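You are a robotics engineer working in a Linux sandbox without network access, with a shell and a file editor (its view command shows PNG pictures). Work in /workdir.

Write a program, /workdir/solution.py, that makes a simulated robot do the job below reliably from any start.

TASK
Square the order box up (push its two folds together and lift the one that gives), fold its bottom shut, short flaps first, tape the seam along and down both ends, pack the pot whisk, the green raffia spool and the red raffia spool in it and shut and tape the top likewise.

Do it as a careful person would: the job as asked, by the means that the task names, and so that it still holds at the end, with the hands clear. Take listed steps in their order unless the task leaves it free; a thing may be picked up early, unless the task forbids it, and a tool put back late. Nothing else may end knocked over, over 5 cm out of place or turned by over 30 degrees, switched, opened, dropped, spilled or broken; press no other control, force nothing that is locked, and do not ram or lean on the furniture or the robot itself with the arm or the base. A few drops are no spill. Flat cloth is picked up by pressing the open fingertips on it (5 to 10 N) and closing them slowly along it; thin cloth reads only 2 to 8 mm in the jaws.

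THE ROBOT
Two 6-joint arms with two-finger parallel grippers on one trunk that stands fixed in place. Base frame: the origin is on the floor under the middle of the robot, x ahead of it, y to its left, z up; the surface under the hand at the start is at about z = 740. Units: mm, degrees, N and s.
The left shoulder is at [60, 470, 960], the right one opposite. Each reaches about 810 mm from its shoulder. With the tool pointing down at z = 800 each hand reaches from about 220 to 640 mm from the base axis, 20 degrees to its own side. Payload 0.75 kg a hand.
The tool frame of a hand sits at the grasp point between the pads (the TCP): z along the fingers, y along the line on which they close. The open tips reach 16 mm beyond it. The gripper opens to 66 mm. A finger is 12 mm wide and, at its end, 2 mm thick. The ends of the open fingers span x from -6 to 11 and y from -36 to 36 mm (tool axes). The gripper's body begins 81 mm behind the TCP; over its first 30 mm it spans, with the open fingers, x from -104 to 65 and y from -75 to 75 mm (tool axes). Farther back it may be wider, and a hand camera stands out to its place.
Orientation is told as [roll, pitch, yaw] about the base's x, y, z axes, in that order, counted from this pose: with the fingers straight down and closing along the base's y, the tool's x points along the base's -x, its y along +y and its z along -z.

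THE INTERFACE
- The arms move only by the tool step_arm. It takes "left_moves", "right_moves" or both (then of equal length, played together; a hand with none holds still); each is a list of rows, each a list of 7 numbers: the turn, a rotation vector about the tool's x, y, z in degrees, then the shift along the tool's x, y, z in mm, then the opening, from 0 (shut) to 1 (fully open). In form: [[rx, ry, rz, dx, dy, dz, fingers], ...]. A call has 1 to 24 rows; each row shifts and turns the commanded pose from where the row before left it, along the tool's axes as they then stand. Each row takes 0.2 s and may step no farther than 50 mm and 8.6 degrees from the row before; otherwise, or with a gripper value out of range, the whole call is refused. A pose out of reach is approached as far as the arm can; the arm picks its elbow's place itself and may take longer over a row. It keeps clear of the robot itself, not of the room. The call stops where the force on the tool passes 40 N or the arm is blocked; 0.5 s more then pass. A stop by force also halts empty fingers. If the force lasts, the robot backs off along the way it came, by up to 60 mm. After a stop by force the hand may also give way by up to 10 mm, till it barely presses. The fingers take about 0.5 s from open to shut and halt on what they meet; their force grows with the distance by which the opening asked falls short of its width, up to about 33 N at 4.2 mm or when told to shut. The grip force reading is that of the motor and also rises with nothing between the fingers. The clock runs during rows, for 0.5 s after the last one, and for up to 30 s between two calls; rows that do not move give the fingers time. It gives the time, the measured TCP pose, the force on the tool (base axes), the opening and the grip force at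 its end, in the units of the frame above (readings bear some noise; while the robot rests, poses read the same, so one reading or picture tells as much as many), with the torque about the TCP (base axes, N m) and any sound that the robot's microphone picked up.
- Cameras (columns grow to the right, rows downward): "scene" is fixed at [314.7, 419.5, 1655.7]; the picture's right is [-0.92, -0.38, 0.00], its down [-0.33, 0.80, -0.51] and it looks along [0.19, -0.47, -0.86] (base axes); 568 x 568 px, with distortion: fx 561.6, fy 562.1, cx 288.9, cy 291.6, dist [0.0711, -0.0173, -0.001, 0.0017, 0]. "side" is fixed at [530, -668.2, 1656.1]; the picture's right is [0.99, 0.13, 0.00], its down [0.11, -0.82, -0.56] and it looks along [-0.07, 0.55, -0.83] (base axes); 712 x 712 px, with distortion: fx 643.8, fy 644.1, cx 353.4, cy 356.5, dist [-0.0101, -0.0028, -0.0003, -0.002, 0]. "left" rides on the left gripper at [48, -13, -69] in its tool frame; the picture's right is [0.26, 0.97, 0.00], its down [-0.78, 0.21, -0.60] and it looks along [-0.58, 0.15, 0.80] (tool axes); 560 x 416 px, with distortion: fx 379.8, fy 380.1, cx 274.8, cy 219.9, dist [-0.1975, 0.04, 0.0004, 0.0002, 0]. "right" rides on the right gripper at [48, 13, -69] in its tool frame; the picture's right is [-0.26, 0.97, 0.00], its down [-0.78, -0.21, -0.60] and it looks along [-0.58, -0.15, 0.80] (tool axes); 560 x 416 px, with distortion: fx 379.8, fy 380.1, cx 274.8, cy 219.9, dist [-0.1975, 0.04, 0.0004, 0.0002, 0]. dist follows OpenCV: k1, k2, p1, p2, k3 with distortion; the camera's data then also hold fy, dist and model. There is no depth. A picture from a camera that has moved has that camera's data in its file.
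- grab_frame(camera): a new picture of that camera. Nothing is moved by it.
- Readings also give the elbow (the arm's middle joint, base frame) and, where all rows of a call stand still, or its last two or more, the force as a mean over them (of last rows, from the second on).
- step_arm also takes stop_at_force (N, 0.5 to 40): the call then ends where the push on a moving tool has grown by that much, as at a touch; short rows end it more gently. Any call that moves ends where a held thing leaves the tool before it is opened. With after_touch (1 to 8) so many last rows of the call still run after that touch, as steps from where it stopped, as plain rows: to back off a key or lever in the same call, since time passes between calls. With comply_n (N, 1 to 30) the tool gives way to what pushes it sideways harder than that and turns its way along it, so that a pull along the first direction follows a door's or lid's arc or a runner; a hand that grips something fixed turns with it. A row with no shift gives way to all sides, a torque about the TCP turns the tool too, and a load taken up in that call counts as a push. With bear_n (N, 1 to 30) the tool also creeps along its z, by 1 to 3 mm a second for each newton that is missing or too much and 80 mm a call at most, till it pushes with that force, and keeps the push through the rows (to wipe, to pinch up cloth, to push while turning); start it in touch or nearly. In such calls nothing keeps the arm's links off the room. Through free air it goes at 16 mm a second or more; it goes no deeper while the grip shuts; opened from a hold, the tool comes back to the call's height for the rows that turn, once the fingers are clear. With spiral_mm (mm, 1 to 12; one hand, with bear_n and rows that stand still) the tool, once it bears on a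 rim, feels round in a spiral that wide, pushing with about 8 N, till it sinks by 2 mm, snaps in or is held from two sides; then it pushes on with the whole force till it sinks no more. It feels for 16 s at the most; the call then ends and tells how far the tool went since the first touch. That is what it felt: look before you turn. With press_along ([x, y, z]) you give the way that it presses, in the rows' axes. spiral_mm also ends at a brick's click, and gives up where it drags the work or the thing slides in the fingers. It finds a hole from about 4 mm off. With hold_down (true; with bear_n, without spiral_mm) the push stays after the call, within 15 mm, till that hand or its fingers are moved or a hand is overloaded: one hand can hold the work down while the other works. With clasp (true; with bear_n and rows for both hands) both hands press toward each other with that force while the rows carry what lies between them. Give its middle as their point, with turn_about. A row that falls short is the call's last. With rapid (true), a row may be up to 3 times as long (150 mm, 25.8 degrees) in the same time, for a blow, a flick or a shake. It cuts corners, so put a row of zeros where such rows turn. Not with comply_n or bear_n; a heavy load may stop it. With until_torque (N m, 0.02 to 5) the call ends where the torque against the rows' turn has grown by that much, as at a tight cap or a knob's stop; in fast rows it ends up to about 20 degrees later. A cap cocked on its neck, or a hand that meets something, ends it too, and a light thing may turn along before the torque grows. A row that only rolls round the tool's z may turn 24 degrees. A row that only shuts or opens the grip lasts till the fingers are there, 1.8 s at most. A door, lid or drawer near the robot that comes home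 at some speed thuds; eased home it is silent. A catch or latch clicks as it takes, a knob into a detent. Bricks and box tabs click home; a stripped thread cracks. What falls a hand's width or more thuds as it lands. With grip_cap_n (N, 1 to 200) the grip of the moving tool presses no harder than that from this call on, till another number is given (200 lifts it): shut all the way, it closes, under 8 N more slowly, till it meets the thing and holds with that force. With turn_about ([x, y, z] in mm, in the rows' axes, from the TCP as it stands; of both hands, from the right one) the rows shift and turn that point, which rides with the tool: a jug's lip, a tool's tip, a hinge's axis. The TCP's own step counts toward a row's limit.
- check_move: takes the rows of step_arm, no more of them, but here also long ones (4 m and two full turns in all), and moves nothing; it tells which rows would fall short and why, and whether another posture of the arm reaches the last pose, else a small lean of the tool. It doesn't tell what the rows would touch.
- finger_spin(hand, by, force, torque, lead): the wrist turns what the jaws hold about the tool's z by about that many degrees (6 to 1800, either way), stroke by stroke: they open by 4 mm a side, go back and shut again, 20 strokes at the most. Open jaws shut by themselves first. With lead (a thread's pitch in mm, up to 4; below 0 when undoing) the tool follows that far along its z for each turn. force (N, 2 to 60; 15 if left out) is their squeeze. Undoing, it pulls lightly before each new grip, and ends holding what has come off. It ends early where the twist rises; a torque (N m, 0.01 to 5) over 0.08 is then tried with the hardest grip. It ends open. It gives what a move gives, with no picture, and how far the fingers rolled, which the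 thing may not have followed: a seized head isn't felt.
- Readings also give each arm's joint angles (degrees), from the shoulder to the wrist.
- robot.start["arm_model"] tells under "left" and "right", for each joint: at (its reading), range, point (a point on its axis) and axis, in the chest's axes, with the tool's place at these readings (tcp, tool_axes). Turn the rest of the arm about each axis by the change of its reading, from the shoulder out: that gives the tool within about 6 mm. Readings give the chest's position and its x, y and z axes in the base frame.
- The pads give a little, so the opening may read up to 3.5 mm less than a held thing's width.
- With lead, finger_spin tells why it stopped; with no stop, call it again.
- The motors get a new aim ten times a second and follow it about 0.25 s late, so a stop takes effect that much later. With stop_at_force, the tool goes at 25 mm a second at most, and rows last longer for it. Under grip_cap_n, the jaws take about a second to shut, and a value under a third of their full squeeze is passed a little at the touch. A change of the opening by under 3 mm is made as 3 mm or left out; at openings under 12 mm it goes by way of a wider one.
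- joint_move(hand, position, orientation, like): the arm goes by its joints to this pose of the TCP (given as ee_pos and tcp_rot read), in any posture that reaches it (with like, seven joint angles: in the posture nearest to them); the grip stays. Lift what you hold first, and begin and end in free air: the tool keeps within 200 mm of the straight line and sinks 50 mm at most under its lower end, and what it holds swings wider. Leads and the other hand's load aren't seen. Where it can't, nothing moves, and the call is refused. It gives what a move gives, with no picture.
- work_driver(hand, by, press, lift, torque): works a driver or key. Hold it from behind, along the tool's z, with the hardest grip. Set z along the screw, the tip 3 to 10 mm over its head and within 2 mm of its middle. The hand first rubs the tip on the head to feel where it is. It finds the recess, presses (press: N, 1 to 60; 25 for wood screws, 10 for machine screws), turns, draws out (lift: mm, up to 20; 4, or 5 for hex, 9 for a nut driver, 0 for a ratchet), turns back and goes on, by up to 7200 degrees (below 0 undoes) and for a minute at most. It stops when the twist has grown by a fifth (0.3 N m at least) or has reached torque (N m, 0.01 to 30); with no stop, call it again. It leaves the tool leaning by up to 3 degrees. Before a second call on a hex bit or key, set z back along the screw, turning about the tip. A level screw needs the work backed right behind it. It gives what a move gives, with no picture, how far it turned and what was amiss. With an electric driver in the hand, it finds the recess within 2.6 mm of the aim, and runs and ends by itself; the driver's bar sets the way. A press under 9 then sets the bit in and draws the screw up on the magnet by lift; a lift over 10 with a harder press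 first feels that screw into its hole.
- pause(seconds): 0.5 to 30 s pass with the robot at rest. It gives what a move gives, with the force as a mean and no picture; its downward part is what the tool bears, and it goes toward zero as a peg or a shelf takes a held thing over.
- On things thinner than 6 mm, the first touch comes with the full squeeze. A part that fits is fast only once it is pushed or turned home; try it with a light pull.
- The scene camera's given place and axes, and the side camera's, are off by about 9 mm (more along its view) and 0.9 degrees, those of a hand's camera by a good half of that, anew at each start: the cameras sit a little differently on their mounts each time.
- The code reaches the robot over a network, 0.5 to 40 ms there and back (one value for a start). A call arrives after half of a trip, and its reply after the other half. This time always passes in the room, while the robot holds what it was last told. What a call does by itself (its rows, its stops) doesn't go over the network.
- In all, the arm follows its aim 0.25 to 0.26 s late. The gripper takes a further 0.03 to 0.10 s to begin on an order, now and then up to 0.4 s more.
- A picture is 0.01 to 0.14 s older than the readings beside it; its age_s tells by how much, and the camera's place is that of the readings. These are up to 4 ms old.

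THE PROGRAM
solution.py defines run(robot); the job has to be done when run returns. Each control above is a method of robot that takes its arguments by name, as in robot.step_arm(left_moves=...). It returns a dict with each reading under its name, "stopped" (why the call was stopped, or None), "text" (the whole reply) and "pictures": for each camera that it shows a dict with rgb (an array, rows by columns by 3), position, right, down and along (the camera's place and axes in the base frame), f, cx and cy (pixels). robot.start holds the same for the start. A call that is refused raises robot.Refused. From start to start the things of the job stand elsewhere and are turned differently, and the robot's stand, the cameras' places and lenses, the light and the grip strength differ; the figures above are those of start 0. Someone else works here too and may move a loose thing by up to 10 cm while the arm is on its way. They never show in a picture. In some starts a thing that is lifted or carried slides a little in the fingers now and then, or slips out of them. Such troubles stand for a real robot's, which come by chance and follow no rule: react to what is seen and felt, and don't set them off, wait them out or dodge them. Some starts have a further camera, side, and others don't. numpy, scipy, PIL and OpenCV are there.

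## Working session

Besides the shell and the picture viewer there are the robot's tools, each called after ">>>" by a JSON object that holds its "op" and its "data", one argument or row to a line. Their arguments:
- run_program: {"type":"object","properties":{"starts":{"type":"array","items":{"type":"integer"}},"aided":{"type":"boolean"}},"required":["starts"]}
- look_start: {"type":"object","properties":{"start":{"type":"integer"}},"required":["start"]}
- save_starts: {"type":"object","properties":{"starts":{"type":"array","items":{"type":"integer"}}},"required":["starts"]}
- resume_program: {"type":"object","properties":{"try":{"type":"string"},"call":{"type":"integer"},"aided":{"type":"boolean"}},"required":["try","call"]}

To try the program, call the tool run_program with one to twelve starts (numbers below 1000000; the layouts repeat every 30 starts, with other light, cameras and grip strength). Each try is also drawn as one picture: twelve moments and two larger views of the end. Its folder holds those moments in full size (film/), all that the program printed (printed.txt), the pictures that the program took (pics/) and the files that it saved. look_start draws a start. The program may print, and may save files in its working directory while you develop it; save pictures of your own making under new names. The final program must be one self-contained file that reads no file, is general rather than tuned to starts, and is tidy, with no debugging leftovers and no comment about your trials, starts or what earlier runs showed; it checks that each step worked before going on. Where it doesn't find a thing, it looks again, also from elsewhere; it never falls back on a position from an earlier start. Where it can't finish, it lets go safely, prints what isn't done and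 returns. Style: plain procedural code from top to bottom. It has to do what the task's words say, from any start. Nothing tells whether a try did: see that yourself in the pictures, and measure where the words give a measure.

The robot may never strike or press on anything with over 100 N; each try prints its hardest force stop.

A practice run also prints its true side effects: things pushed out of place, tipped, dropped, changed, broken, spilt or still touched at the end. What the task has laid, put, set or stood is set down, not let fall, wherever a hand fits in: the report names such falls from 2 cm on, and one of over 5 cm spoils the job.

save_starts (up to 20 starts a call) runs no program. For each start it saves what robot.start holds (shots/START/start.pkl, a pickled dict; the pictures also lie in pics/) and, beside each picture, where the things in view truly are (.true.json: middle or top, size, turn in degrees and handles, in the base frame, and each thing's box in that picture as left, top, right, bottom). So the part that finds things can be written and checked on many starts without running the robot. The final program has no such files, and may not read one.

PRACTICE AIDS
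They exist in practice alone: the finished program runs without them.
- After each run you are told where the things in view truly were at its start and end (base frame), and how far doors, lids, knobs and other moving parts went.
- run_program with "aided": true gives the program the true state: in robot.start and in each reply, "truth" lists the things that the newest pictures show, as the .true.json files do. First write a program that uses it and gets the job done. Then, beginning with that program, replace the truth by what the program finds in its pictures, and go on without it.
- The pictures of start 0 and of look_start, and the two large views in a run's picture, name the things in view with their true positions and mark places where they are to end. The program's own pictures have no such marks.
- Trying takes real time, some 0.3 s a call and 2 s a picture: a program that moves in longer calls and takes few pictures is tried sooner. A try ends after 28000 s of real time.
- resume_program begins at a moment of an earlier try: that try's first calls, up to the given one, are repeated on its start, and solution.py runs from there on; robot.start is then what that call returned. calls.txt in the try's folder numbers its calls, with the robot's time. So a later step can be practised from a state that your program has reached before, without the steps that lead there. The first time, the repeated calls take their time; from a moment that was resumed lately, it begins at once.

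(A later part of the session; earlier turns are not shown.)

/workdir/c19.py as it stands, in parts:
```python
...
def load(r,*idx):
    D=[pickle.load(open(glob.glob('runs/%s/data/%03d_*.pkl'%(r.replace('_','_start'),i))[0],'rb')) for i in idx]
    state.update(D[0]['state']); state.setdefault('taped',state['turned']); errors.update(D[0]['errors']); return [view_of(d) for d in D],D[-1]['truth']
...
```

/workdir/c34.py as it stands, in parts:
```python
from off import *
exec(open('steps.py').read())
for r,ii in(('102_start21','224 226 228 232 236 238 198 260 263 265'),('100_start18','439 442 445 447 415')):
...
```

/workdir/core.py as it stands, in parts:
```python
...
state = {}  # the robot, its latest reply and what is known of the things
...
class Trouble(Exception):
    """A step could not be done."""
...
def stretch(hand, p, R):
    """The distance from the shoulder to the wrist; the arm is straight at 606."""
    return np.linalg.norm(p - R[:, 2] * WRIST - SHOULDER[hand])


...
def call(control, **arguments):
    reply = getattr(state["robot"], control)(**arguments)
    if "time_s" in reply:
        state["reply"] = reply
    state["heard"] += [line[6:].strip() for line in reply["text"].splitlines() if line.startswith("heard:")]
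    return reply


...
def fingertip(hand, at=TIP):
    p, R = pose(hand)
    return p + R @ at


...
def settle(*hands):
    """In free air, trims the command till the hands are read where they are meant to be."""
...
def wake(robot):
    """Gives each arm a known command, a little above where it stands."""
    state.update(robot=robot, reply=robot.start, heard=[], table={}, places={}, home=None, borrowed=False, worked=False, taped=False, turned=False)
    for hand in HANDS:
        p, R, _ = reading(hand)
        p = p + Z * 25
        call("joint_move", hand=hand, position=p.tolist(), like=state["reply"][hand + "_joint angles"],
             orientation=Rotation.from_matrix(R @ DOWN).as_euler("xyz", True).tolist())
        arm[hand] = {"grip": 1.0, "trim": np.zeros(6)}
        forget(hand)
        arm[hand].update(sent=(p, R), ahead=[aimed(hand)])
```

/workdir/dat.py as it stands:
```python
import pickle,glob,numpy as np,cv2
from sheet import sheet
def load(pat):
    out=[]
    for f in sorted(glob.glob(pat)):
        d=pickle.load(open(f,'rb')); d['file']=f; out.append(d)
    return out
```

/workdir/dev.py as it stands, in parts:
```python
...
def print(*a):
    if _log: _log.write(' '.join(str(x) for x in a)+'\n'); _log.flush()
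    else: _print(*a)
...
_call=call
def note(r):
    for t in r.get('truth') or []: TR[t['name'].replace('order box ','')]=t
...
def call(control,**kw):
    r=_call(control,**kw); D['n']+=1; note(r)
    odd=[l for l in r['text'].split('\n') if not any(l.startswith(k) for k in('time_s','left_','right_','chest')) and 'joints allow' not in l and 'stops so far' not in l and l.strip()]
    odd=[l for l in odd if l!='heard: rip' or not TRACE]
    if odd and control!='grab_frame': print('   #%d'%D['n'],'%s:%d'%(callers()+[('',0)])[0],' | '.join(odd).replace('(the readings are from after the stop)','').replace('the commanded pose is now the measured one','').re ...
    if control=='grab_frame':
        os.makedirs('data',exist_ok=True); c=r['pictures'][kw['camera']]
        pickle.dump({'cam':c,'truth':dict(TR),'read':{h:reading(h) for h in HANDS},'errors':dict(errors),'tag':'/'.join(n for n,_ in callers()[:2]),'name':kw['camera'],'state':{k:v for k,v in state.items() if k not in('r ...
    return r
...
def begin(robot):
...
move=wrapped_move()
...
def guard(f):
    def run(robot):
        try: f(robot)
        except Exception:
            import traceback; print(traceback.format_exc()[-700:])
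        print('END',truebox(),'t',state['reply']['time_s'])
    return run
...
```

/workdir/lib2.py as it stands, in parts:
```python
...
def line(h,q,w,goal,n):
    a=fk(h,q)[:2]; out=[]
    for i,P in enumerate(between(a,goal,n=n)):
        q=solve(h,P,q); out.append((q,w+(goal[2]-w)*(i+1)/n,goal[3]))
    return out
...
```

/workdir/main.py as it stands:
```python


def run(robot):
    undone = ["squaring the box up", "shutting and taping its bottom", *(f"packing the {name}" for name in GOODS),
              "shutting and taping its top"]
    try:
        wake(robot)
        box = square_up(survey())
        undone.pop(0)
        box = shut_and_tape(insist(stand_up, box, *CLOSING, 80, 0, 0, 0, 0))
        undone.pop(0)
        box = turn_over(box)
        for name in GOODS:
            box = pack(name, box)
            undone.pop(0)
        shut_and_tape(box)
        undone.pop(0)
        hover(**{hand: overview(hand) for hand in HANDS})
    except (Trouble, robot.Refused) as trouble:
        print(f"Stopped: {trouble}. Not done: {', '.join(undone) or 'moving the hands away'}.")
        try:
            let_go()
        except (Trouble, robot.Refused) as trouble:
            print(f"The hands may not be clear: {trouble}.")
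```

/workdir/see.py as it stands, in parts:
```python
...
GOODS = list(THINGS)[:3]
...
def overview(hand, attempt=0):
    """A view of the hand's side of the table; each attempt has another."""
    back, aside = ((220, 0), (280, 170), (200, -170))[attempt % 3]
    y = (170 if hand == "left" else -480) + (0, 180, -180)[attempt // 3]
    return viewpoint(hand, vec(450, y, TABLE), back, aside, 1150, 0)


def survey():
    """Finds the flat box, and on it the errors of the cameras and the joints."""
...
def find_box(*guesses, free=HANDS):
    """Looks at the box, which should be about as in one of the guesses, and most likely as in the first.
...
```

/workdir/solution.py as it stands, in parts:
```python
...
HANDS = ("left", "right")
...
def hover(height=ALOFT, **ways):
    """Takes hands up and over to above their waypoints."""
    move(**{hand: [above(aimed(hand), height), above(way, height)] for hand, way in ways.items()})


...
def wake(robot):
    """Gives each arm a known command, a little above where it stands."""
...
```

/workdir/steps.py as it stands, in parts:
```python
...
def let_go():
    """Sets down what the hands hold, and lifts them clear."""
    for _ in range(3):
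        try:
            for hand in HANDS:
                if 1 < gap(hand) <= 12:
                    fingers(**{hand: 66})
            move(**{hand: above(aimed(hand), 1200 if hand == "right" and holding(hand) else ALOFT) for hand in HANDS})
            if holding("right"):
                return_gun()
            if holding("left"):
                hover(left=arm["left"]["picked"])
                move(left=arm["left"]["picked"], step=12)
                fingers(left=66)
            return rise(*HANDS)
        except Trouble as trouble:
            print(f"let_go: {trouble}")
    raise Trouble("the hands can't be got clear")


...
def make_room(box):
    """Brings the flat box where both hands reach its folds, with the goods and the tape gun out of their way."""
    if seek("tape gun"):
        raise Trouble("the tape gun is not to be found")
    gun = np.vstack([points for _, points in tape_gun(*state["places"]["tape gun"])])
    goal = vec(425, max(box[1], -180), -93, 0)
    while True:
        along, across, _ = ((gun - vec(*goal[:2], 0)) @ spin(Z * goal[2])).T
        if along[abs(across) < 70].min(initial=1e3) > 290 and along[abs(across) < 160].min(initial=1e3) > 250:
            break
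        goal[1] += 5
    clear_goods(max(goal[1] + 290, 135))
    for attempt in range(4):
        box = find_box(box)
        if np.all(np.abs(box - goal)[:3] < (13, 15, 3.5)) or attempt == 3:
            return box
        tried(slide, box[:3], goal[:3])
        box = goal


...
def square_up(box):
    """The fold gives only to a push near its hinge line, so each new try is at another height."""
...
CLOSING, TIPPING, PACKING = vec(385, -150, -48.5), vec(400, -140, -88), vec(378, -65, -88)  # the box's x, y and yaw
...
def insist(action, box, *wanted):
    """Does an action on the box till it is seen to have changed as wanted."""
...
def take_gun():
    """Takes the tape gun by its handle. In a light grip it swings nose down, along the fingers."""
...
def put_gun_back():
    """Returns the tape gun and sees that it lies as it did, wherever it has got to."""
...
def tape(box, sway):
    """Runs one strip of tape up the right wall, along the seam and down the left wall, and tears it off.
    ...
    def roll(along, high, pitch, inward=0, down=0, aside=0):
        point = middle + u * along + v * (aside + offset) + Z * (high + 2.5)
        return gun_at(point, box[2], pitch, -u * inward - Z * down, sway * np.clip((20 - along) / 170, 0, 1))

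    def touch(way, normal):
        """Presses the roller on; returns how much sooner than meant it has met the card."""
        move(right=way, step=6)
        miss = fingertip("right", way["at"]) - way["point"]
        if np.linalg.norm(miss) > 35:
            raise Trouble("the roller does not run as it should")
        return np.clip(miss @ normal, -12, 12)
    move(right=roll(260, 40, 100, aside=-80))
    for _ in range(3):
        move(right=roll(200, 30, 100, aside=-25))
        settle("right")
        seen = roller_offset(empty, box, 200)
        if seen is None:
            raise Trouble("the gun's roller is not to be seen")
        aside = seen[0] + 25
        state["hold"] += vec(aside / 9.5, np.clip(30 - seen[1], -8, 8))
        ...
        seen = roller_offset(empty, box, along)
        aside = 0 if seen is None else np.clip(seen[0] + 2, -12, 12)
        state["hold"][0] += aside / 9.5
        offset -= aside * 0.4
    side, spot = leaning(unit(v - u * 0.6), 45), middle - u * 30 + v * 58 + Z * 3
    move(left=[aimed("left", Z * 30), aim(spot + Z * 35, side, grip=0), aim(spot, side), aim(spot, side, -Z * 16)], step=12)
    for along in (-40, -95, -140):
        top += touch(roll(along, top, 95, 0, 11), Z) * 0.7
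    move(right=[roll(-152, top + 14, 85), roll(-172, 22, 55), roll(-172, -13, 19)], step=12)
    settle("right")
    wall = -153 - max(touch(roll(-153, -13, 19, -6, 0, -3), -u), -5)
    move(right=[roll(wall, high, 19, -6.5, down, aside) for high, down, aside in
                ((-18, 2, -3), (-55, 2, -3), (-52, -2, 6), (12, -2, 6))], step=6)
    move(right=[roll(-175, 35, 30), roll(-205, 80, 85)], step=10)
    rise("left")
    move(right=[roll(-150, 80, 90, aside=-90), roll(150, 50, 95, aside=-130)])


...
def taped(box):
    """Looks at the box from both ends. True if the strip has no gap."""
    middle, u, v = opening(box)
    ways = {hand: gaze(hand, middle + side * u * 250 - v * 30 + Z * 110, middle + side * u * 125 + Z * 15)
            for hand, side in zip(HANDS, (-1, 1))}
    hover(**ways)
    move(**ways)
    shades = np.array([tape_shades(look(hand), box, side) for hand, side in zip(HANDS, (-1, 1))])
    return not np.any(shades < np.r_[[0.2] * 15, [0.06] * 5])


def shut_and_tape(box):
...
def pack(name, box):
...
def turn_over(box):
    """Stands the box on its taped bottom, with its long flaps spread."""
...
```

```bash
cd /workdir && cat > c35.py <<'EOF'
from off import *
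import glob,sys
for r,ids in (('104_start23',(208,212,311,315,415,421,655,659,755,759)),('104_start22',(244,249,475,482)),('104_start25',(221,227,454,460)),('100_start18',(213,217))):
    for i in ids:
        f=glob.glob('runs/%s/data/%03d_*.pkl'%(r,i))[0]; d=pickle.load(open(f,'rb'))
        p,R,q=d['read']['right']; print(r,i,np.round(q),round(stretch('right',p,R)),np.round(d['errors']['right'][6:],1),np.round(d['state']['box'][:3]),np.round(d['state']['hold']))
EOF
python3 c35.py
```

```text
104_start23 208 [59. -0. 85. -8. 59. 23.] 484 [ 0.  -0.2  0.6 -0.7  0.9  1.4] [ 391. -149.  -51.] [51.  0.]
104_start23 212 [ 99.  57.  38. -75. 104.  23.] 590 [ 0.  -0.2  0.6 -0.7  0.9  1.4] [ 391. -149.  -51.] [51.  0.]
104_start23 311 [ 59.  -2.  89. -11.  54.  26.] 471 [ 0.  -0.2  0.6 -0.7  0.9  1.4] [ 388. -154.  -50.] [51.  4.]
104_start23 315 [ 99.  57.  38. -76. 102.  23.] 589 [ 0.  -0.2  0.6 -0.7  0.9  1.4] [ 388. -154.  -50.] [51.  4.]
104_start23 415 [58. -1. 83. -6. 63. 21.] 490 [ 0.  -0.2  0.6 -0.7  0.9  1.4] [ 391. -153.  -50.] [52.  0.]
104_start23 421 [ 99.  55.  38. -74. 105.  21.] 590 [ 0.  -0.2  0.6 -0.7  0.9  1.4] [ 391. -153.  -50.] [52.  0.]
104_start23 655 [58. -2. 98. -8. 45. 23.] 439 [ 0.  -0.2  0.6 -0.7  0.9  1.4] [ 391. -150.  -48.] [51.  4.]
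104_start23 659 [ 99.  62.  39. -73. 101.  29.] 588 [ 0.  -0.2  0.6 -0.7  0.9  1.4] [ 391. -150.  -48.] [51.  4.]
104_start23 755 [ 59.  -1. 100. -11.  42.  26.] 432 [ 0.  -0.2  0.6 -0.7  0.9  1.4] [ 390. -149.  -49.] [51.  3.]
104_start23 759 [ 98.  64.  38. -74. 101.  28.] 590 [ 0.  -0.2  0.6 -0.7  0.9  1.4] [ 390. -149.  -49.] [51.  3.]
104_start22 244 [59. -1. 86. -8. 60. 29.] 482 [-0.1 -0.2  0.7 -1.2 -1.7 -5.2] [ 379. -145.  -52.] [50.  3.]
104_start22 249 [100.  55.  38. -76. 103.  25.] 590 [-0.1 -0.2  0.7 -1.2 -1.7 -5.2] [ 379. -145.  -52.] [50.  3.]
104_start22 475 [ 58.   1.  99. -10.  44.  30.] 436 [-0.1 -0.2  0.7 -1.2 -1.7 -5.2] [ 389. -143.  -50.] [49.  2.]
104_start22 482 [ 98.  61.  39. -74. 100.  32.] 588 [-0.1 -0.2  0.7 -1.2 -1.7 -5.2] [ 389. -143.  -50.] [49.  2.]
104_start25 221 [57. -1. 86. -6. 58. 18.] 481 [ 0.7  0.3 -0.1 -0.6 -1.5  3.1] [ 391. -151.  -49.] [49.  4.]
104_start25 227 [ 98.  55.  39. -76. 102.  17.] 589 [ 0.7  0.3 -0.1 -0.6 -1.5  3.1] [ 391. -151.  -49.] [49.  4.]
104_start25 454 [ 57.  -3. 101.  -9.  43.  21.] 429 [ 0.7  0.3 -0.1 -0.6 -1.5  3.1] [ 386. -146.  -49.] [49.  4.]
104_start25 460 [ 98.  61.  39. -75. 101.  22.] 588 [ 0.7  0.3 -0.1 -0.6 -1.5  3.1] [ 386. -146.  -49.] [49.  4.]
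100_start18 213 [ 60.  -2.  92. -17.  42.  30.] 460 [-1.1  0.1 -0.3  1.6  0.7 -1.8] [ 381. -149.  -49.] [44.  8.]
100_start18 217 [ 98.  52.  48. -81.  90.  29.] 574 [-1.1  0.1 -0.3  1.6  0.7 -1.8] [ 381. -149.  -49.] [44.  8.]
```

```bash
cd /workdir && cp steps.py old/steps_104.py && python3 - <<'EOF'
s=open('steps.py').read()
old=s[s.index('    def touch(way, normal):'):s.index('    move(right=roll(260, 40, 100, aside=-80))')]
new='''    def touch(way, normal, most=12):
        """Presses the roller on. Returns how far it stays off its aim in the direction of `normal`."""
        move(right=way, step=6)
        miss = fingertip("right", way["at"]) - way["point"]
        if np.linalg.norm(miss) > most + 23:
            raise Trouble("the roller does not run as it should")
        return np.clip(miss @ normal, -most, most)
'''
s=s.replace(old,new)
old=s[s.index('    move(right=[roll(-152, top + 14, 85)'):s.index('    move(right=[roll(-175, 35, 30)')]
new='''    move(right=[roll(-152, 28, 85), roll(-172, 22, 55), roll(-172, -10, 19)], step=12)
    settle("right")
    wall = -153 - max(touch(roll(-153, -10, 19, -6, 0, -3), -u, 18), -5)
    lag = 0
    for high, down, aside in ((-8, 0, -3), (-6, 0, -3), (-32, 2, -3), (-56, 2, -3), (-25, -2, 6), (4, -2, 6)):
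        lag = touch(roll(wall, high - lag, 19, -6.5, down, aside), Z, 25)
'''
s=s.replace(old,new)
open('steps.py','w').write(s)
EOF
grep -n MARK runs/104_start23/log.txt | head -14
cat > e1.py <<'EOF'
TRACE['touch']=gunrep
def job(robot):
    begin(robot); box=state['box']
    take_gun(); tape(box,0); put_gun_back(); box=find_box(box); print(taped(box))
run=guard(job)
EOF
./mk see.py steps.py main.py dev.py e1.py
```

```text
6:== MARK make_room call 61 t 98.3
9:== MARK make_room call 71 t 113.0
11:== MARK square_up call 99 t 164.7
13:== MARK stand_up call 112 t 187.2
15:== MARK seat call 124 t 206.6
17:== MARK fold_shorts call 137 t 237.1
19:== MARK shut_and_tape call 158 t 269.1
39:== MARK shut_and_tape call 234 t 410.2
43:== MARK shut_and_tape call 242 t 420.3
45:== MARK shut_and_tape call 261 t 449.0
64:== MARK shut_and_tape call 337 t 588.0
68:== MARK shut_and_tape call 345 t 598.0
70:== MARK shut_and_tape call 365 t 626.9
90:== MARK shut_and_tape call 442 t 767.8
```

>>> {"op": "resume_program", "data": {
  "try": "104_start23",
  "call": 158,
  "aided": true
}}

```text
start 23: the program ran to its end; ended at 419 s after 93 calls; force stops 1, the hardest at 43 N; side effects: none; picture: runs/105_start23/film.png
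truly, at the start (base frame, mm): order box middle [395.0, -129.0, 742.0], turned -94.0 degrees; pot whisk middle [461.0, 111.0, 764.0], turned 104.0 degrees; order box inside top [341.0, -125.0, 818.0], turned -94.0 degrees; green raffia spool middle [391.0, 274.0, 768.0], turned -95.0 degrees; red raffia spool middle [310.0, 290.0, 768.0], turned 78.0 degrees; order box left bottom flap middle [305.0, -60.0, 748.0], turned to 0.0 degrees (shut 90.0, open 0.0); order box front bottom flap middle [297.0, -122.0, 742.0], turned to 0.0 degrees (shut 90.0, open 0.0); order box left wall middle [400.0, -67.0, 748.0], turned to 2.0 degrees (shut 90.0, open 0.0); order box back bottom flap middle [286.0, -272.0, 751.0], turned to 0.0 degrees (shut 90.0, open 0.0); order box left top flap middle [495.0, -74.0, 748.0], turned to 0.0 degrees (shut 90.0, open 0.0); order box back wall middle [384.0, -279.0, 751.0], turned to 178.0 degrees (shut 90.0, open 0.0); order box front top flap middle [494.0, -137.0, 742.0], turned to 0.0 degrees (shut 90.0, open 0.0); order box back top flap middle [483.0, -286.0, 751.0], turned to 0.0 degrees (shut 90.0, open 0.0); order box right bottom flap middle [285.0, -334.0, 744.0], turned to -0.0 degrees (shut 90.0, open 0.0); order box right wall middle [380.0, -342.0, 744.0], turned to 2.0 degrees (shut 90.0, open 0.0); order box right top flap middle [474.0, -348.0, 744.0], turned to -0.0 degrees (shut 90.0, open 0.0)
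truly, at the end (base frame, mm): order box middle [339.0, -197.0, 876.0], turned -49.0 degrees; pot whisk middle [462.0, 179.0, 764.0], turned 91.0 degrees; order box inside top [396.0, -147.0, 931.0], turned -49.0 degrees; green raffia spool middle [391.0, 274.0, 768.0], turned -95.0 degrees; red raffia spool middle [310.0, 290.0, 768.0], turned 78.0 degrees; order box left bottom flap middle [330.0, -73.0, 933.0], turned to 91.0 degrees (shut 90.0, open 0.0); order box right bottom flap middle [466.0, -224.0, 931.0], turned to 93.0 degrees (shut 90.0, open 0.0); order box left wall middle [306.0, -44.0, 876.0], turned to 88.0 degrees (shut 90.0, open 0.0); order box right wall middle [490.0, -253.0, 876.0], turned to 88.0 degrees (shut 90.0, open 0.0); order box front bottom flap middle [367.0, -172.0, 937.0], turned to 90.3 degrees (shut 90.0, open 0.0); order box back bottom flap middle [429.0, -125.0, 937.0], turned to 90.4 degrees (shut 90.0, open 0.0); order box left top flap middle [306.0, -44.0, 782.0], turned to 0.0 degrees (shut 90.0, open 0.0); order box right top flap middle [490.0, -253.0, 782.0], turned to 0.0 degrees (shut 90.0, open 0.0); order box back wall middle [457.0, -100.0, 876.0], turned to 92.0 degrees (shut 90.0, open 0.0); order box front top flap middle [340.0, -197.0, 778.0], turned to 1.8 degrees (shut 90.0, open 0.0); order box back top flap middle [457.0, -100.0, 778.0], turned to 0.9 degrees (shut 90.0, open 0.0)
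truly, parts that move: order box left bottom flap turns from 90 (shut) to 0 (open) degrees: 0 at the start, -11.3 to 153.2 on the way, 91 at the end; order box front bottom flap turns from 90 (shut) to 0 (open) degrees: 0 at the start, 0 to 90.4 on the way, 90.3 at the end; order box left wall turns from 90 (shut) to 0 (open) degrees: 2 at the start, 2 to 135 on the way, 88 at the end; order box back bottom flap turns from 90 (shut) to 0 (open) degrees: 0 at the start, -13.9 to 90.4 on the way, 90.4 at the end; order box left top flap turns from 90 (shut) to 0 (open) degrees: 0 at the start, 0 to 0 on the way, 0 at the end; order box back wall turns from 90 (shut) to 0 (open) degrees: 178 at the start, 45 to 178 on the way, 92 at the end; order box front top flap turns from 90 (shut) to 0 (open) degrees: 0 at the start, 0 to 5.8 on the way, 1.8 at the end; order box back top flap turns from 90 (shut) to 0 (open) degrees: 0 at the start, -1.5 to 2 on the way, 0.9 at the end
```

```bash
cd /workdir; cut -c1-150 runs/105_start23/log.txt
```

```text
resumed 104_start23/state/269.1.pkl shut_and_tape 0.2
#168 reach_for tape  0.80 [572 -528 29] err [-6 -0]
#180 roller_offset [-17 32]
#185 roller_offset [-24 34]
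  g#191 [151 -9 -65] e [3 -5 -7] c [-2 -1] p154 r sw53 tw-1 ro-1 (-1 0 1) w21.7
   #192 tape:1225 heard: rip, rip
  g#195 [102 -3 11] e [-3 3 2] c [-2 -1] p97 rrr sw52 tw0 ro-2 (-1 -1 1) w21.7
#196 roller_offset [-2 11]
  g#198 [62 -3 10] e [-5 3 0] c [-3 -0] p98 r sw52 tw1 ro-1 (-1 -1 2) w21.7
#199 roller_offset [-4 8]
  g#201 [12 -2 11] e [-3 2 -0] c [-3 -0] p98 r sw52 tw1 ro-1 (-1 -1 1) w21.7
#202 roller_offset None
   #204 touch:1205 heard: rip, rip
  g#205 [-51 -2 11] e [-6 3 -0] c [-4 0] p98 rr sw52 tw1 ro0 (-1 -1 1) w21.7
  g#207 [-107 2 10] e [-7 8 -0] c [-3 -0] p98 r sw52 tw1 ro-1 (-1 -1 1) w21.7
  g#209 [-156 -9 -6] e [-8 -5 -17] c [-3 2] p98 r sw52 tw2 ro1 (-1 -1 1) w21.7
  g#216 [-156 -6 -26] e [1 -1 -5] c [5 -2] p22 r sw53 tw4 ro-0 (1 -2 2) w22.0
  g#218 [-155 -6 -25] e [2 -1 -6] c [5 -2] p22  sw53 tw4 ro-0 (1 -2 2) w22.4
  g#220 [-156 -5 -27] e [5 -2 -10] c [5 -2] p24  sw53 tw6 ro-1 (1 -2 2) w22.8
  g#222 [-153 -6 -40] e [6 -2 -2] c [4 -2] p24  sw53 tw5 ro-0 (2 -2 3) w22.8
  g#224 [-155 -4 -74] e [6 1 -3] c [4 -1] p24 r sw53 tw6 ro-1 (1 -2 2) w22.8
  g#226 [-156 6 -44] e [6 2 -3] c [5 -3] p25  sw53 tw6 ro-0 (1 -2 2) w22.8
  g#228 [-155 7 -16] e [6 3 -6] c [5 -3] p25 r sw53 tw6 ro-1 (1 -2 2) w22.8
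   #229 tape:1243 heard: snap
#247 find_box [392 -152 -49 88 90 90 89 90] 0.90 T[399 -149 876] yaw -49 wz 100 th 88 bot 91 93 90 90 top 0 0 1 0
== MARK job call 247 t 414.0
#250 tape_shades min 0.07 med 0.51 nan 0 [48 50 51 52 52 51 51 51 51 51 51 51 50 50 49 26 20 14 12 7]
#251 tape_shades min 0.08 med 0.53 nan 0 [62 62 60 61 59 58 56 56 54 53 52 52 52 52 51 10 9 9 9 8]
True
END T[399 -149 876] yaw -49 wz 100 th 88 bot 91 93 90 90 top 0 0 1 0 t 419.3
```

```bash
cd /workdir && python3 - <<'EOF'
s=open('steps.py').read()
s=s.replace("for high, down, aside in ((-8, 0, -3), (-6, 0, -3), (-32, 2, -3), (-56, 2, -3), (-25, -2, 6), (4, -2, 6)):",
"for high, down, aside in ((-4, -1, -3), (-30, 2, -3), (-54, 2, -3), (-22, -2, 6), (0, -2, 6), (12, -2, 6)):")
s=s.replace("np.r_[[0.2] * 15, [0.06] * 5]","np.r_[[0.2] * 15, [0.045] * 5]")
s=s.replace("""                return box
        box = find_box(*[(*box[:6], flap, flap)""","""                return box
        print("The seam is not yet taped all along.")
        box = find_box(*[(*box[:6], flap, flap)""")
open('steps.py','w').write(s)
open('main.py','w').write('''

def run(robot):
    undone = ["squaring the box up", "shutting and taping its bottom", *(f"packing the {name}" for name in GOODS),
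              "shutting and taping its top"]
    try:
        wake(robot)
        box = square_up(survey())
        print("Done:", undone.pop(0))
        box = shut_and_tape(insist(stand_up, box, *CLOSING, 80, 0, 0, 0, 0))
        print("Done:", undone.pop(0))
        box = turn_over(box)
        for name in GOODS:
            box = pack(name, box)
            print("Done:", undone.pop(0))
        shut_and_tape(box)
        print("Done:", undone.pop(0))
        hover(**{hand: overview(hand) for hand in HANDS})
    except (Trouble, robot.Refused) as trouble:
        print(f"Stopped: {trouble}. Not done: {', '.join(undone) or 'moving the hands away'}.")
        try:
            let_go()
        except (Trouble, robot.Refused) as trouble:
            print(f"The hands may not be clear: {trouble}.")
''')
EOF
./mk see.py steps.py main.py && wc solution.py && python3 -m pyflakes solution.py; awk 'length>135' solution.py | wc -l; grep -n "open(\|pickle\|truth" solution.py
```

```text
 1423  9549 68201 solution.py
5
python3.13: No module named pyflakes
```

```bash
cd /workdir && python3 - <<'EOF'
s=open('core.py').read()
s=s.replace('''    reply = getattr(state["robot"], control)(**arguments)
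''','''    try:
        reply = getattr(state["robot"], control)(**arguments)
    except state["robot"].Refused as refusal:
        raise Trouble(f"{control} was refused: {refusal}") from refusal
''')
s=s.replace('''    state["heard"] += [line[6:].strip() for line in reply["text"].splitlines() if line.startswith("heard:")]
''','')
s=s.replace('''    state.update(robot=robot, reply=robot.start, heard=[], table={}, places={}, home=None, borrowed=False, worked=False, taped=False, turned=False)
''','''    state.update(robot=robot, reply=robot.start, table={}, places={}, home=None,
                 borrowed=False, worked=False, taped=False, turned=False)
''')
open('core.py','w').write(s)
s=open('dev.py').read()
s=s.replace("r=_call(control,**kw); D['n']+=1; note(r)","r=_call(control,**kw); D['n']+=1; note(r); state.setdefault('heard',[]); state['heard']+=[l[6:].strip() for l in r['text'].splitlines() if l.startswith('heard:')]")
open('dev.py','w').write(s)
s=open('main.py').read()
s=s.replace("    except (Trouble, robot.Refused) as trouble:\n        print(f\"Stopped","    except (Trouble, ValueError, cv2.error) as trouble:\n        print(f\"Stopped")
s=s.replace("        except (Trouble, robot.Refused) as trouble:","        except Trouble as trouble:")
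open('main.py','w').write(s)
EOF
grep -n heard core.py see.py steps.py main.py; ./mk see.py steps.py main.py; awk 'length>135' solution.py; cp solution.py old/final_106.py
```

```text
    return [(colour, vec(x, y, TABLE + 29 - roll / 45) + (points @ spin(X * roll).T - Y * 17) @ spin(Z * yaw).T) for colour, points in parts]
        return [aim(middle - u * (46 + 4 * side) + side * v * across + Z * high * lever, R, -side * v * inward - Z * down, TIP + Y * 33, 1)
                             (back, (30, 17, 10), 0.55), (back, hold, 0.25), ((88, 44, 0), hold, 0), ((74, 44, 1), hold, 1), ((56, 41, 4), hold, 1),
    return state["home"] is not None and np.linalg.norm((place - state["home"])[:2]) < slack and abs(wrap(place[2] - state["home"][2])) < 19
```

>>> {"op": "run_program", "data": {
  "starts": [116,117,118,119]
}}

```text
start 116: the program ran to its end; ended at 904 s after 485 calls; force stops 0; side effects: none; picture: runs/106_start116/film.png
truly, at the start (base frame, mm): order box middle [357.0, -87.0, 742.0], turned -72.0 degrees; pot whisk middle [386.0, 128.0, 764.0], turned -78.0 degrees; order box inside top [305.0, -104.0, 818.0], turned -72.0 degrees; green raffia spool middle [344.0, 257.0, 768.0], turned -116.0 degrees; red raffia spool middle [489.0, 235.0, 768.0], turned -165.0 degrees; order box left wall middle [337.0, -28.0, 748.0], turned to 2.0 degrees (shut 90.0, open 0.0); order box front bottom flap middle [263.0, -118.0, 742.0], turned to 0.0 degrees (shut 90.0, open 0.0); order box left bottom flap middle [247.0, -58.0, 748.0], turned to 0.0 degrees (shut 90.0, open 0.0); order box back wall middle [404.0, -230.0, 751.0], turned to 178.0 degrees (shut 90.0, open 0.0); order box front top flap middle [451.0, -56.0, 742.0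], turned to 0.0 degrees (shut 90.0, open 0.0); order box back bottom flap middle [310.0, -261.0, 751.0], turned to 0.0 degrees (shut 90.0, open 0.0); order box left top flap middle [428.0, 2.0, 748.0], turned to 0.0 degrees (shut 90.0, open 0.0); order box back top flap middle [498.0, -199.0, 751.0], turned to 0.0 degrees (shut 90.0, open 0.0); leaflet middle [717.0, 128.0, 873.0], turned -99.0 degrees
truly, at the end (base frame, mm): order box middle [439.0, -88.0, 802.0], turned -47.0 degrees; pot whisk middle [374.0, -166.0, 772.0], turned -137.0 degrees; order box inside top [383.0, -140.0, 748.0], turned -47.0 degrees; red raffia spool middle [430.0, -134.0, 771.0], turned -105.0 degrees; order box right top flap middle [452.0, -216.0, 859.0], turned to 90.3 degrees (shut 90.0, open 0.0); order box back top flap middle [357.0, -169.0, 863.0], turned to 90.1 degrees (shut 90.0, open 0.0); order box right wall middle [479.0, -244.0, 802.0], turned to 88.5 degrees (shut 90.0, open 0.0); order box back wall middle [329.0, -195.0, 802.0], turned to 91.5 degrees (shut 90.0, open 0.0); red tape gun middle [574.0, -438.0, 769.0], turned 21.0 degrees; order box left top flap middle [316.0, -67.0, 858.0], turned to 91.3 degrees (shut 90.0, open 0.0); order box left wall middle [289.0, -40.0, 802.0], turned to 88.5 degrees (shut 90.0, open 0.0); order box front top flap middle [411.0, -114.0, 863.0], turned to 90.3 degrees (shut 90.0, open 0.0)
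truly, parts that move: order box left wall turns from 90 (shut) to 0 (open) degrees: 2 at the start, 2 to 135 on the way, 88.5 at the end; order box front bottom flap turns from 90 (shut) to 0 (open) degrees: 0 at the start, 0 to 90.5 on the way, 90 at the end; order box left bottom flap turns from 90 (shut) to 0 (open) degrees: 0 at the start, -12.4 to 154.9 on the way, 89.7 at the end; order box back wall turns from 90 (shut) to 0 (open) degrees: 178 at the start, 45 to 178 on the way, 91.5 at the end; order box front top flap turns from 90 (shut) to 0 (open) degrees: 0 at the start, -69.6 to 90.4 on the way, 90.3 at the end; order box back bottom flap turns from 90 (shut) to 0 (open) degrees: 0 at the start, -14.4 to 90.5 on the way, 90 at the end; order box left top flap turns from 90 (shut) to 0 (open) degrees: 0 at the start, -13 to 153.2 on the way, 91.3 at the end; order box back top flap turns from 90 (shut) to 0 (open) degrees: 0 at the start, -66.2 to 90.4 on the way, 90.1 at the end
Done: squaring the box up
Done: shutting and taping its bottom
Done: packing the pot whisk
Done: packing the green raffia spool
Done: packing the red raffia spool
Done: shutting and taping its top

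start 117: the program ran to its end; ended at 943 s after 493 calls; force stops 0; side effects: none; picture: runs/106_start117/film.png
truly, at the start (base frame, mm): order box middle [475.0, -185.0, 742.0], turned -90.0 degrees; pot whisk middle [493.0, 30.0, 764.0], turned -90.0 degrees; order box inside top [420.0, -185.0, 818.0], turned -90.0 degrees; green raffia spool middle [375.0, 186.0, 768.0], turned -164.0 degrees; red raffia spool middle [587.0, 119.0, 768.0], turned -177.0 degrees; order box back bottom flap middle [376.0, -335.0, 751.0], turned to 0.0 degrees (shut 90.0, open 0.0); order box front bottom flap middle [376.0, -185.0, 742.0], turned to 0.0 degrees (shut 90.0, open 0.0); order box back wall middle [475.0, -335.0, 751.0], turned to 178.0 degrees (shut 90.0, open 0.0); order box right bottom flap middle [380.0, -398.0, 744.0], turned to -0.0 degrees (shut 90.0, open 0.0); order box left bottom flap middle [380.0, -122.0, 748.0], turned to 0.0 degrees (shut 90.0, open 0.0); order box right wall middle [475.0, -398.0, 744.0], turned to 2.0 degrees (shut 90.0, open 0.0); order box left wall middle [475.0, -122.0, 748.0], turned to 2.0 degrees (shut 90.0, open 0.0); order box back top flap middle [574.0, -335.0, 751.0], turned to 0.0 degrees (shut 90.0, open 0.0); order box front top flap middle [574.0, -185.0, 742.0], turned to 0.0 degrees (shut 90.0, open 0.0); order box right top flap middle [570.0, -398.0, 744.0], turned to -0.0 degrees (shut 90.0, open 0.0); order box left top flap middle [570.0, -122.0, 748.0], turned to 0.0 degrees (shut 90.0, open 0.0)
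truly, at the end (base frame, mm): order box middle [443.0, -89.0, 802.0], turned -46.0 degrees; pot whisk middle [385.0, -153.0, 772.0], turned -134.0 degrees; order box inside top [388.0, -143.0, 748.0], turned -46.0 degrees; green raffia spool middle [390.0, -77.0, 774.0], turned -87.0 degrees; red raffia spool middle [437.0, -134.0, 771.0], turned -122.0 degrees; order box right top flap middle [459.0, -219.0, 859.0], turned to 90.0 degrees (shut 90.0, open 0.0); order box back top flap middle [365.0, -175.0, 863.0], turned to 90.1 degrees (shut 90.0, open 0.0); red tape gun middle [497.0, -594.0, 769.0], turned 11.0 degrees; order box right wall middle [487.0, -245.0, 802.0], turned to 87.4 degrees (shut 90.0, open 0.0); order box back wall middle [337.0, -201.0, 802.0], turned to 92.6 degrees (shut 90.0, open 0.0); order box left top flap middle [320.0, -72.0, 859.0], turned to 90.0 degrees (shut 90.0, open 0.0); order box front top flap middle [415.0, -116.0, 863.0], turned to 90.3 degrees (shut 90.0, open 0.0); order box right bottom flap middle [459.0, -219.0, 745.0], turned to 89.7 degrees (shut 90.0, open 0.0); order box left wall middle [293.0, -46.0, 802.0], turned to 87.4 degrees (shut 90.0, open 0.0); order box back bottom flap middle [365.0, -175.0, 742.0], turned to 90.0 degrees (shut 90.0, open 0.0)
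truly, parts that move: order box back bottom flap turns from 90 (shut) to 0 (open) degrees: 0 at the start, -14.5 to 90.4 on the way, 90 at the end; order box front bottom flap turns from 90 (shut) to 0 (open) degrees: 0 at the start, 0 to 90.4 on the way, 90 at the end; order box back wall turns from 90 (shut) to 0 (open) degrees: 178 at the start, 45 to 178 on the way, 92.6 at the end; order box right bottom flap turns from 90 (shut) to 0 (open) degrees: -0 at the start, -11.2 to 156.7 on the way, 89.7 at the end; order box left bottom flap turns from 90 (shut) to 0 (open) degrees: 0 at the start, -11.2 to 154.1 on the way, 89.7 at the end; order box right wall turns from 90 (shut) to 0 (open) degrees: 2 at the start, 2 to 135 on the way, 87.4 at the end; order box left wall turns from 90 (shut) to 0 (open) degrees: 2 at the start, 2 to 135 on the way, 87.4 at the end; order box back top flap turns from 90 (shut) to 0 (open) degrees: 0 at the start, -65 to 90.3 on the way, 90.1 at the end
Done: squaring the box up
Done: shutting and taping its bottom
Done: packing the pot whisk
Done: packing the green raffia spool
Done: packing the red raffia spool
Done: shutting and taping its top

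start 118: the program ran to its end; ended at 902 s after 502 calls; force stops 0; side effects: none; picture: runs/106_start118/film.png
truly, at the start (base frame, mm): order box middle [474.0, -47.0, 742.0], turned -76.0 degrees; pot whisk middle [501.0, 158.0, 764.0], turned 84.0 degrees; order box inside top [421.0, -60.0, 818.0], turned -76.0 degrees; green raffia spool middle [309.0, 250.0, 768.0], turned 160.0 degrees; red raffia spool middle [457.0, 297.0, 768.0], turned -27.0 degrees; order box front bottom flap middle [378.0, -70.0, 742.0], turned to 0.0 degrees (shut 90.0, open 0.0); order box left bottom flap middle [367.0, -8.0, 748.0], turned to 0.0 degrees (shut 90.0, open 0.0); order box left wall middle [459.0, 14.0, 748.0], turned to 2.0 degrees (shut 90.0, open 0.0); order box back bottom flap middle [413.0, -216.0, 751.0], turned to 0.0 degrees (shut 90.0, open 0.0); order box left top flap middle [552.0, 36.0, 748.0], turned to 0.0 degrees (shut 90.0, open 0.0); order box back wall middle [509.0, -193.0, 751.0], turned to 178.0 degrees (shut 90.0, open 0.0); order box front top flap middle [570.0, -24.0, 742.0], turned to 0.0 degrees (shut 90.0, open 0.0)
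truly, at the end (base frame, mm): order box middle [446.0, -85.0, 802.0], turned -46.0 degrees; pot whisk middle [391.0, -156.0, 771.0], turned 47.0 degrees; order box inside top [391.0, -138.0, 748.0], turned -46.0 degrees; green raffia spool middle [393.0, -72.0, 774.0], turned -129.0 degrees; red raffia spool middle [440.0, -139.0, 772.0], turned 24.0 degrees; red tape gun middle [470.0, -437.0, 769.0], turned -8.0 degrees; order box right top flap middle [461.0, -212.0, 859.0], turned to 90.0 degrees (shut 90.0, open 0.0); order box back top flap middle [364.0, -166.0, 863.0], turned to 89.8 degrees (shut 90.0, open 0.0); order box right wall middle [488.0, -239.0, 802.0], turned to 89.0 degrees (shut 90.0, open 0.0); order box back wall middle [337.0, -193.0, 802.0], turned to 91.0 degrees (shut 90.0, open 0.0); order box left top flap middle [321.0, -66.0, 859.0], turned to 90.0 degrees (shut 90.0, open 0.0); order box left wall middle [294.0, -39.0, 802.0], turned to 89.0 degrees (shut 90.0, open 0.0); order box front top flap middle [418.0, -111.0, 863.0], turned to 90.3 degrees (shut 90.0, open 0.0)
truly, parts that move: order box front bottom flap turns from 90 (shut) to 0 (open) degrees: 0 at the start, 0 to 90.6 on the way, 90 at the end; order box left bottom flap turns from 90 (shut) to 0 (open) degrees: 0 at the start, -11.7 to 156 on the way, 89.7 at the end; order box left wall turns from 90 (shut) to 0 (open) degrees: 2 at the start, 2 to 135 on the way, 89 at the end; order box back bottom flap turns from 90 (shut) to 0 (open) degrees: 0 at the start, -14.5 to 90.5 on the way, 90 at the end; order box left top flap turns from 90 (shut) to 0 (open) degrees: 0 at the start, -13.2 to 149.6 on the way, 90 at the end; order box back wall turns from 90 (shut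) to 0 (open) degrees: 178 at the start, 45 to 178 on the way, 91 at the end; order box front top flap turns from 90 (shut) to 0 (open) degrees: 0 at the start, -68.4 to 90.3 on the way, 90.3 at the end; order box right bottom flap turns from 90 (shut) to 0 (open) degrees: -0 at the start, -11.7 to 156.9 on the way, 89.7 at the end
Done: squaring the box up
Done: shutting and taping its bottom
Done: packing the pot whisk
Done: packing the green raffia spool
Done: packing the red raffia spool
Done: shutting and taping its top

start 119: the program ran to its end; ended at 1017 s after 566 calls; force stops 0; side effects: none; picture: runs/106_start119/film.png
truly, at the start (base frame, mm): order box middle [415.0, -194.0, 742.0], turned -77.0 degrees; pot whisk middle [461.0, 30.0, 764.0], turned -98.0 degrees; order box inside top [362.0, -206.0, 818.0], turned -77.0 degrees; green raffia spool middle [557.0, 232.0, 768.0], turned -121.0 degrees; red raffia spool middle [508.0, 122.0, 768.0], turned -80.0 degrees; order box front bottom flap middle [319.0, -215.0, 742.0], turned to 0.0 degrees (shut 90.0, open 0.0); order box back bottom flap middle [352.0, -362.0, 751.0], turned to 0.0 degrees (shut 90.0, open 0.0); order box back wall middle [448.0, -340.0, 751.0], turned to 178.0 degrees (shut 90.0, open 0.0); order box left bottom flap middle [309.0, -154.0, 748.0], turned to 0.0 degrees (shut 90.0, open 0.0); order box left wall middle [402.0, -133.0, 748.0], turned to 2.0 degrees (shut 90.0, open 0.0); order box front top flap middle [512.0, -172.0, 742.0], turned to 0.0 degrees (shut 90.0, open 0.0); order box back top flap middle [545.0, -318.0, 751.0], turned to 0.0 degrees (shut 90.0, open 0.0); order box left top flap middle [494.0, -112.0, 748.0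], turned to 0.0 degrees (shut 90.0, open 0.0)
truly, at the end (base frame, mm): order box middle [452.0, -90.0, 802.0], turned -50.0 degrees; pot whisk middle [378.0, -169.0, 772.0], turned -141.0 degrees; order box inside top [393.0, -139.0, 748.0], turned -50.0 degrees; green raffia spool middle [401.0, -89.0, 771.0], turned -62.0 degrees; red raffia spool middle [452.0, -149.0, 773.0], turned -6.0 degrees; order box right top flap middle [458.0, -221.0, 859.0], turned to 90.2 degrees (shut 90.0, open 0.0); order box back top flap middle [367.0, -169.0, 863.0], turned to 90.1 degrees (shut 90.0, open 0.0); order box right wall middle [484.0, -249.0, 802.0], turned to 87.4 degrees (shut 90.0, open 0.0); order box back wall middle [338.0, -193.0, 802.0], turned to 92.6 degrees (shut 90.0, open 0.0); red tape gun middle [509.0, -635.0, 769.0], turned 11.0 degrees; order box left top flap middle [331.0, -63.0, 858.0], turned to 91.1 degrees (shut 90.0, open 0.0); order box left wall middle [306.0, -34.0, 802.0], turned to 87.4 degrees (shut 90.0, open 0.0); order box front top flap middle [422.0, -115.0, 863.0], turned to 90.3 degrees (shut 90.0, open 0.0)
truly, parts that move: order box front bottom flap turns from 90 (shut) to 0 (open) degrees: 0 at the start, 0 to 90.4 on the way, 90 at the end; order box back bottom flap turns from 90 (shut) to 0 (open) degrees: 0 at the start, -13.7 to 90.4 on the way, 90 at the end; order box back wall turns from 90 (shut) to 0 (open) degrees: 178 at the start, 45 to 178 on the way, 92.6 at the end; order box left bottom flap turns from 90 (shut) to 0 (open) degrees: 0 at the start, -11.6 to 153.3 on the way, 89.7 at the end; order box left wall turns from 90 (shut) to 0 (open) degrees: 2 at the start, 2 to 135 on the way, 87.4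 at the end; order box front top flap turns from 90 (shut) to 0 (open) degrees: 0 at the start, -67.2 to 90.3 on the way, 90.3 at the end; order box back top flap turns from 90 (shut) to 0 (open) degrees: 0 at the start, -65.7 to 90.3 on the way, 90.1 at the end; order box left top flap turns from 90 (shut) to 0 (open) degrees: 0 at the start, -12.9 to 153.6 on the way, 91.1 at the end
Done: squaring the box up
take_gun: a held thing has slipped out of the fingers
The seam is not yet taped all along.
Done: shutting and taping its bottom
Done: packing the pot whisk
put_in: the fingers have missed the green raffia spool
Done: packing the green raffia spool
Done: packing the red raffia spool
Done: shutting and taping its top
```

View /workdir/runs/106_start119/film.png

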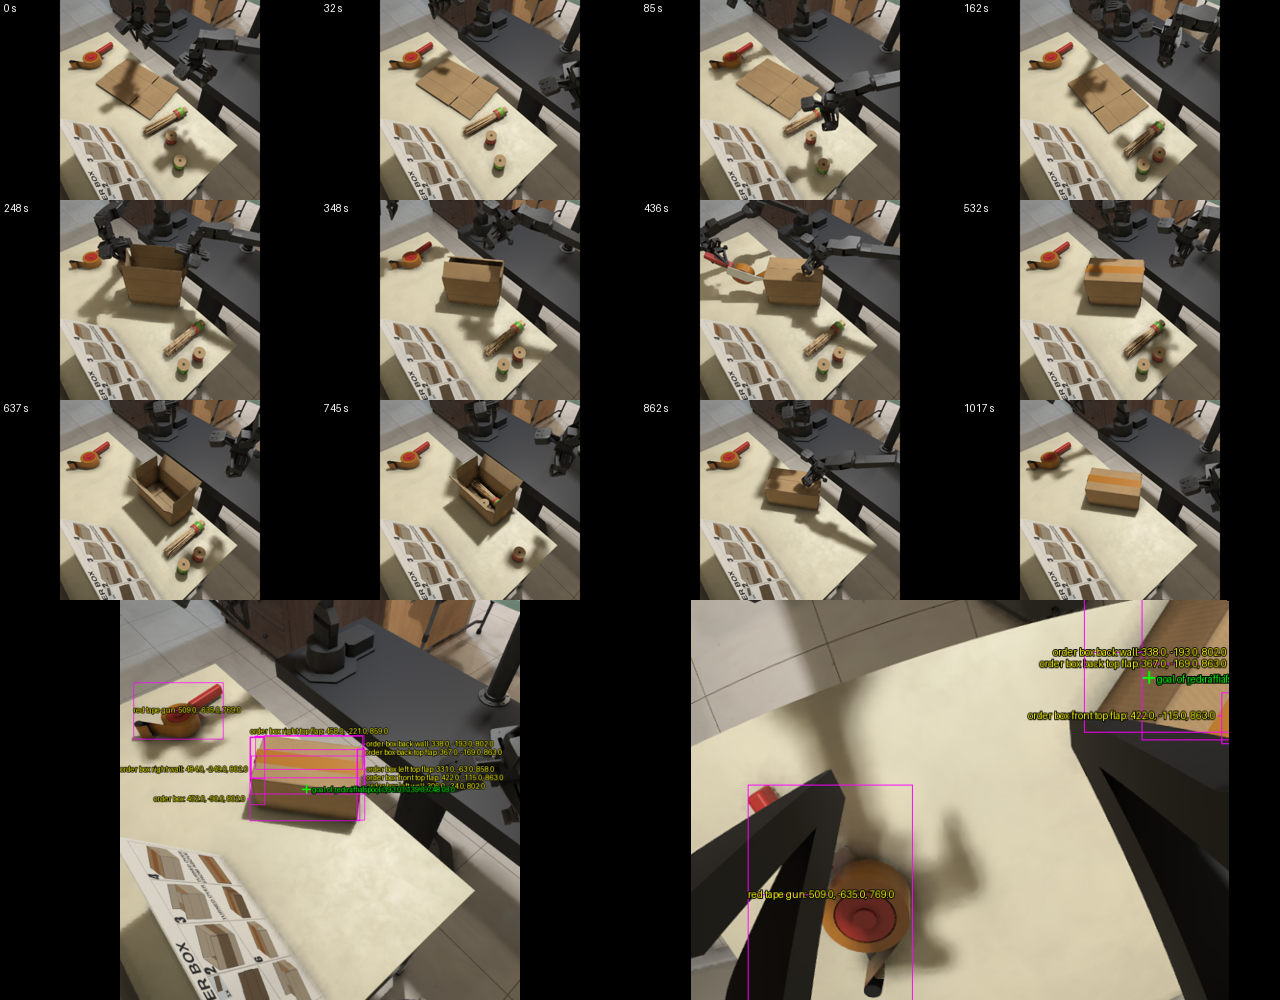

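```bash
cd /workdir; ls runs/106_start119 runs/106_start119/film; ls runs/106_start119/pics | wc -l; ls runs/106_start119/pics | grep png | tr '\n' ' '
```

```text
runs/106_start119:
calls.txt
film
film.png
pics
printed.txt
solution.py

runs/106_start119/film:
00_0s.png
01_32s.png
02_85s.png
03_162s.png
04_248s.png
05_348s.png
06_436s.png
07_532s.png
08_637s.png
09_745s.png
10_862s.png
11_1017s.png
276
000_left.png 000_right.png 000_scene.png 000_side.png 005_scene.png 006_left.png 007_right.png 010_left.png 012_left.png 013_scene.png 016_left.png 018_left.png 019_scene.png 022_right.png 025_right.png 026_scene.png 030_right.png 032_right.png 033_scene.png 037_right.png 039_left.png 043_left.png 045_left.png 060_left.png 064_left.png 066_left.png 078_left.png 081_left.png 085_left.png 087_left.png 099_left.png 102_left.png 104_scene.png 105_left.png 106_right.png 114_scene.png 115_left.png 116_right.png 124_scene.png 125_left.png 126_right.png 156_scene.png 157_left.png 158_right.png 168_scene.png 169_left.png 170_right.png 182_scene.png 183_left.png 184_right.png 195_scene.png 196_left.png 197_right.png 216_scene.png 217_right.png 218_left.png 222_right.png 224_right.png 234_right.png 239_right.png 242_scene.png 243_left.png 244_right.png 246_scene.png 247_left.png 248_right.png 269_scene.png 270_right.png 271_left.png 275_right.png 277_right.png 288_left.png 293_left.png 301_left.png 303_left.png 305_left.png 338_right.png 341_scene.png 342_left.png 343_right.png 346_left.png 347_right.png 354_scene.png 355_left.png 356_right.png 367_scene.png 368_left.png 369_right.png 379_scene.png 380_left.png 381_right.png 396_scene.png 397_left.png 398_right.png 400_scene.png 401_left.png 402_right.png 406_left.png 408_left.png 423_scene.png 424_left.png 425_right.png 429_left.png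 431_left.png 440_left.png 442_scene.png 443_left.png 444_right.png 448_left.png 450_left.png 466_scene.png 467_left.png 468_right.png 472_left.png 474_left.png 495_scene.png 496_left.png 497_right.png 507_scene.png 508_left.png 509_right.png 528_scene.png 529_right.png 530_left.png 534_right.png 536_right.png 544_left.png 549_left.png 553_left.png 563_left.png 565_left.png 567_left.png 597_right.png 600_scene.png 601_left.png 602_right.png 605_left.png 606_right.png 
```

```bash
cd /workdir && cat > E <<'EOF'
#!/usr/bin/env python3
# E run... : the end views of each strip check, one row per try -> v/a.png
import sys,glob,os,cv2,numpy as np
rows=[]
for r in sys.argv[1:]:
  for d in sorted(glob.glob('/workdir/runs/%s*'%r.replace('_','_start'))):
    P={int(os.path.basename(f)[:3] if os.path.basename(f)[3]=='_' else os.path.basename(f)[:4]):f for f in glob.glob(d+'/pics/*.png')}
    pairs=[i for i in sorted(P) if i>100 and 'left' in P[i] and 'right' in P.get(i+1,'') and i-1 not in P]
    if len(pairs)>2:
        k=int(np.argmax(np.diff(pairs)>170)) if (np.diff(pairs)>170).any() else len(pairs)-2
        print(d,pairs); pairs=[pairs[k],pairs[-1]]
    ims=[cv2.resize(cv2.imread(P[j])[20:400,60:500],(264,228),interpolation=cv2.INTER_AREA) for i in pairs for j in (i,i+1)]
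    ims+=[np.zeros((228,264,3),np.uint8)]*(4-len(ims))
    f=cv2.imread(sorted(glob.glob(d+'/film/*.png'))[-1]); s=cv2.imread(sorted(glob.glob(d+'/film/*.png'))[0])
    row=np.hstack(ims+[cv2.resize(x,(228,228),interpolation=cv2.INTER_AREA) for x in (s,f)]); cv2.putText(row,d[14:],(4,16),0,.5,(0,255,255),1); rows.append(row)
cv2.imwrite('/workdir/v/a.png',np.vstack(rows))
EOF
chmod +x E; ./E 106
```

```text
(no output)
```

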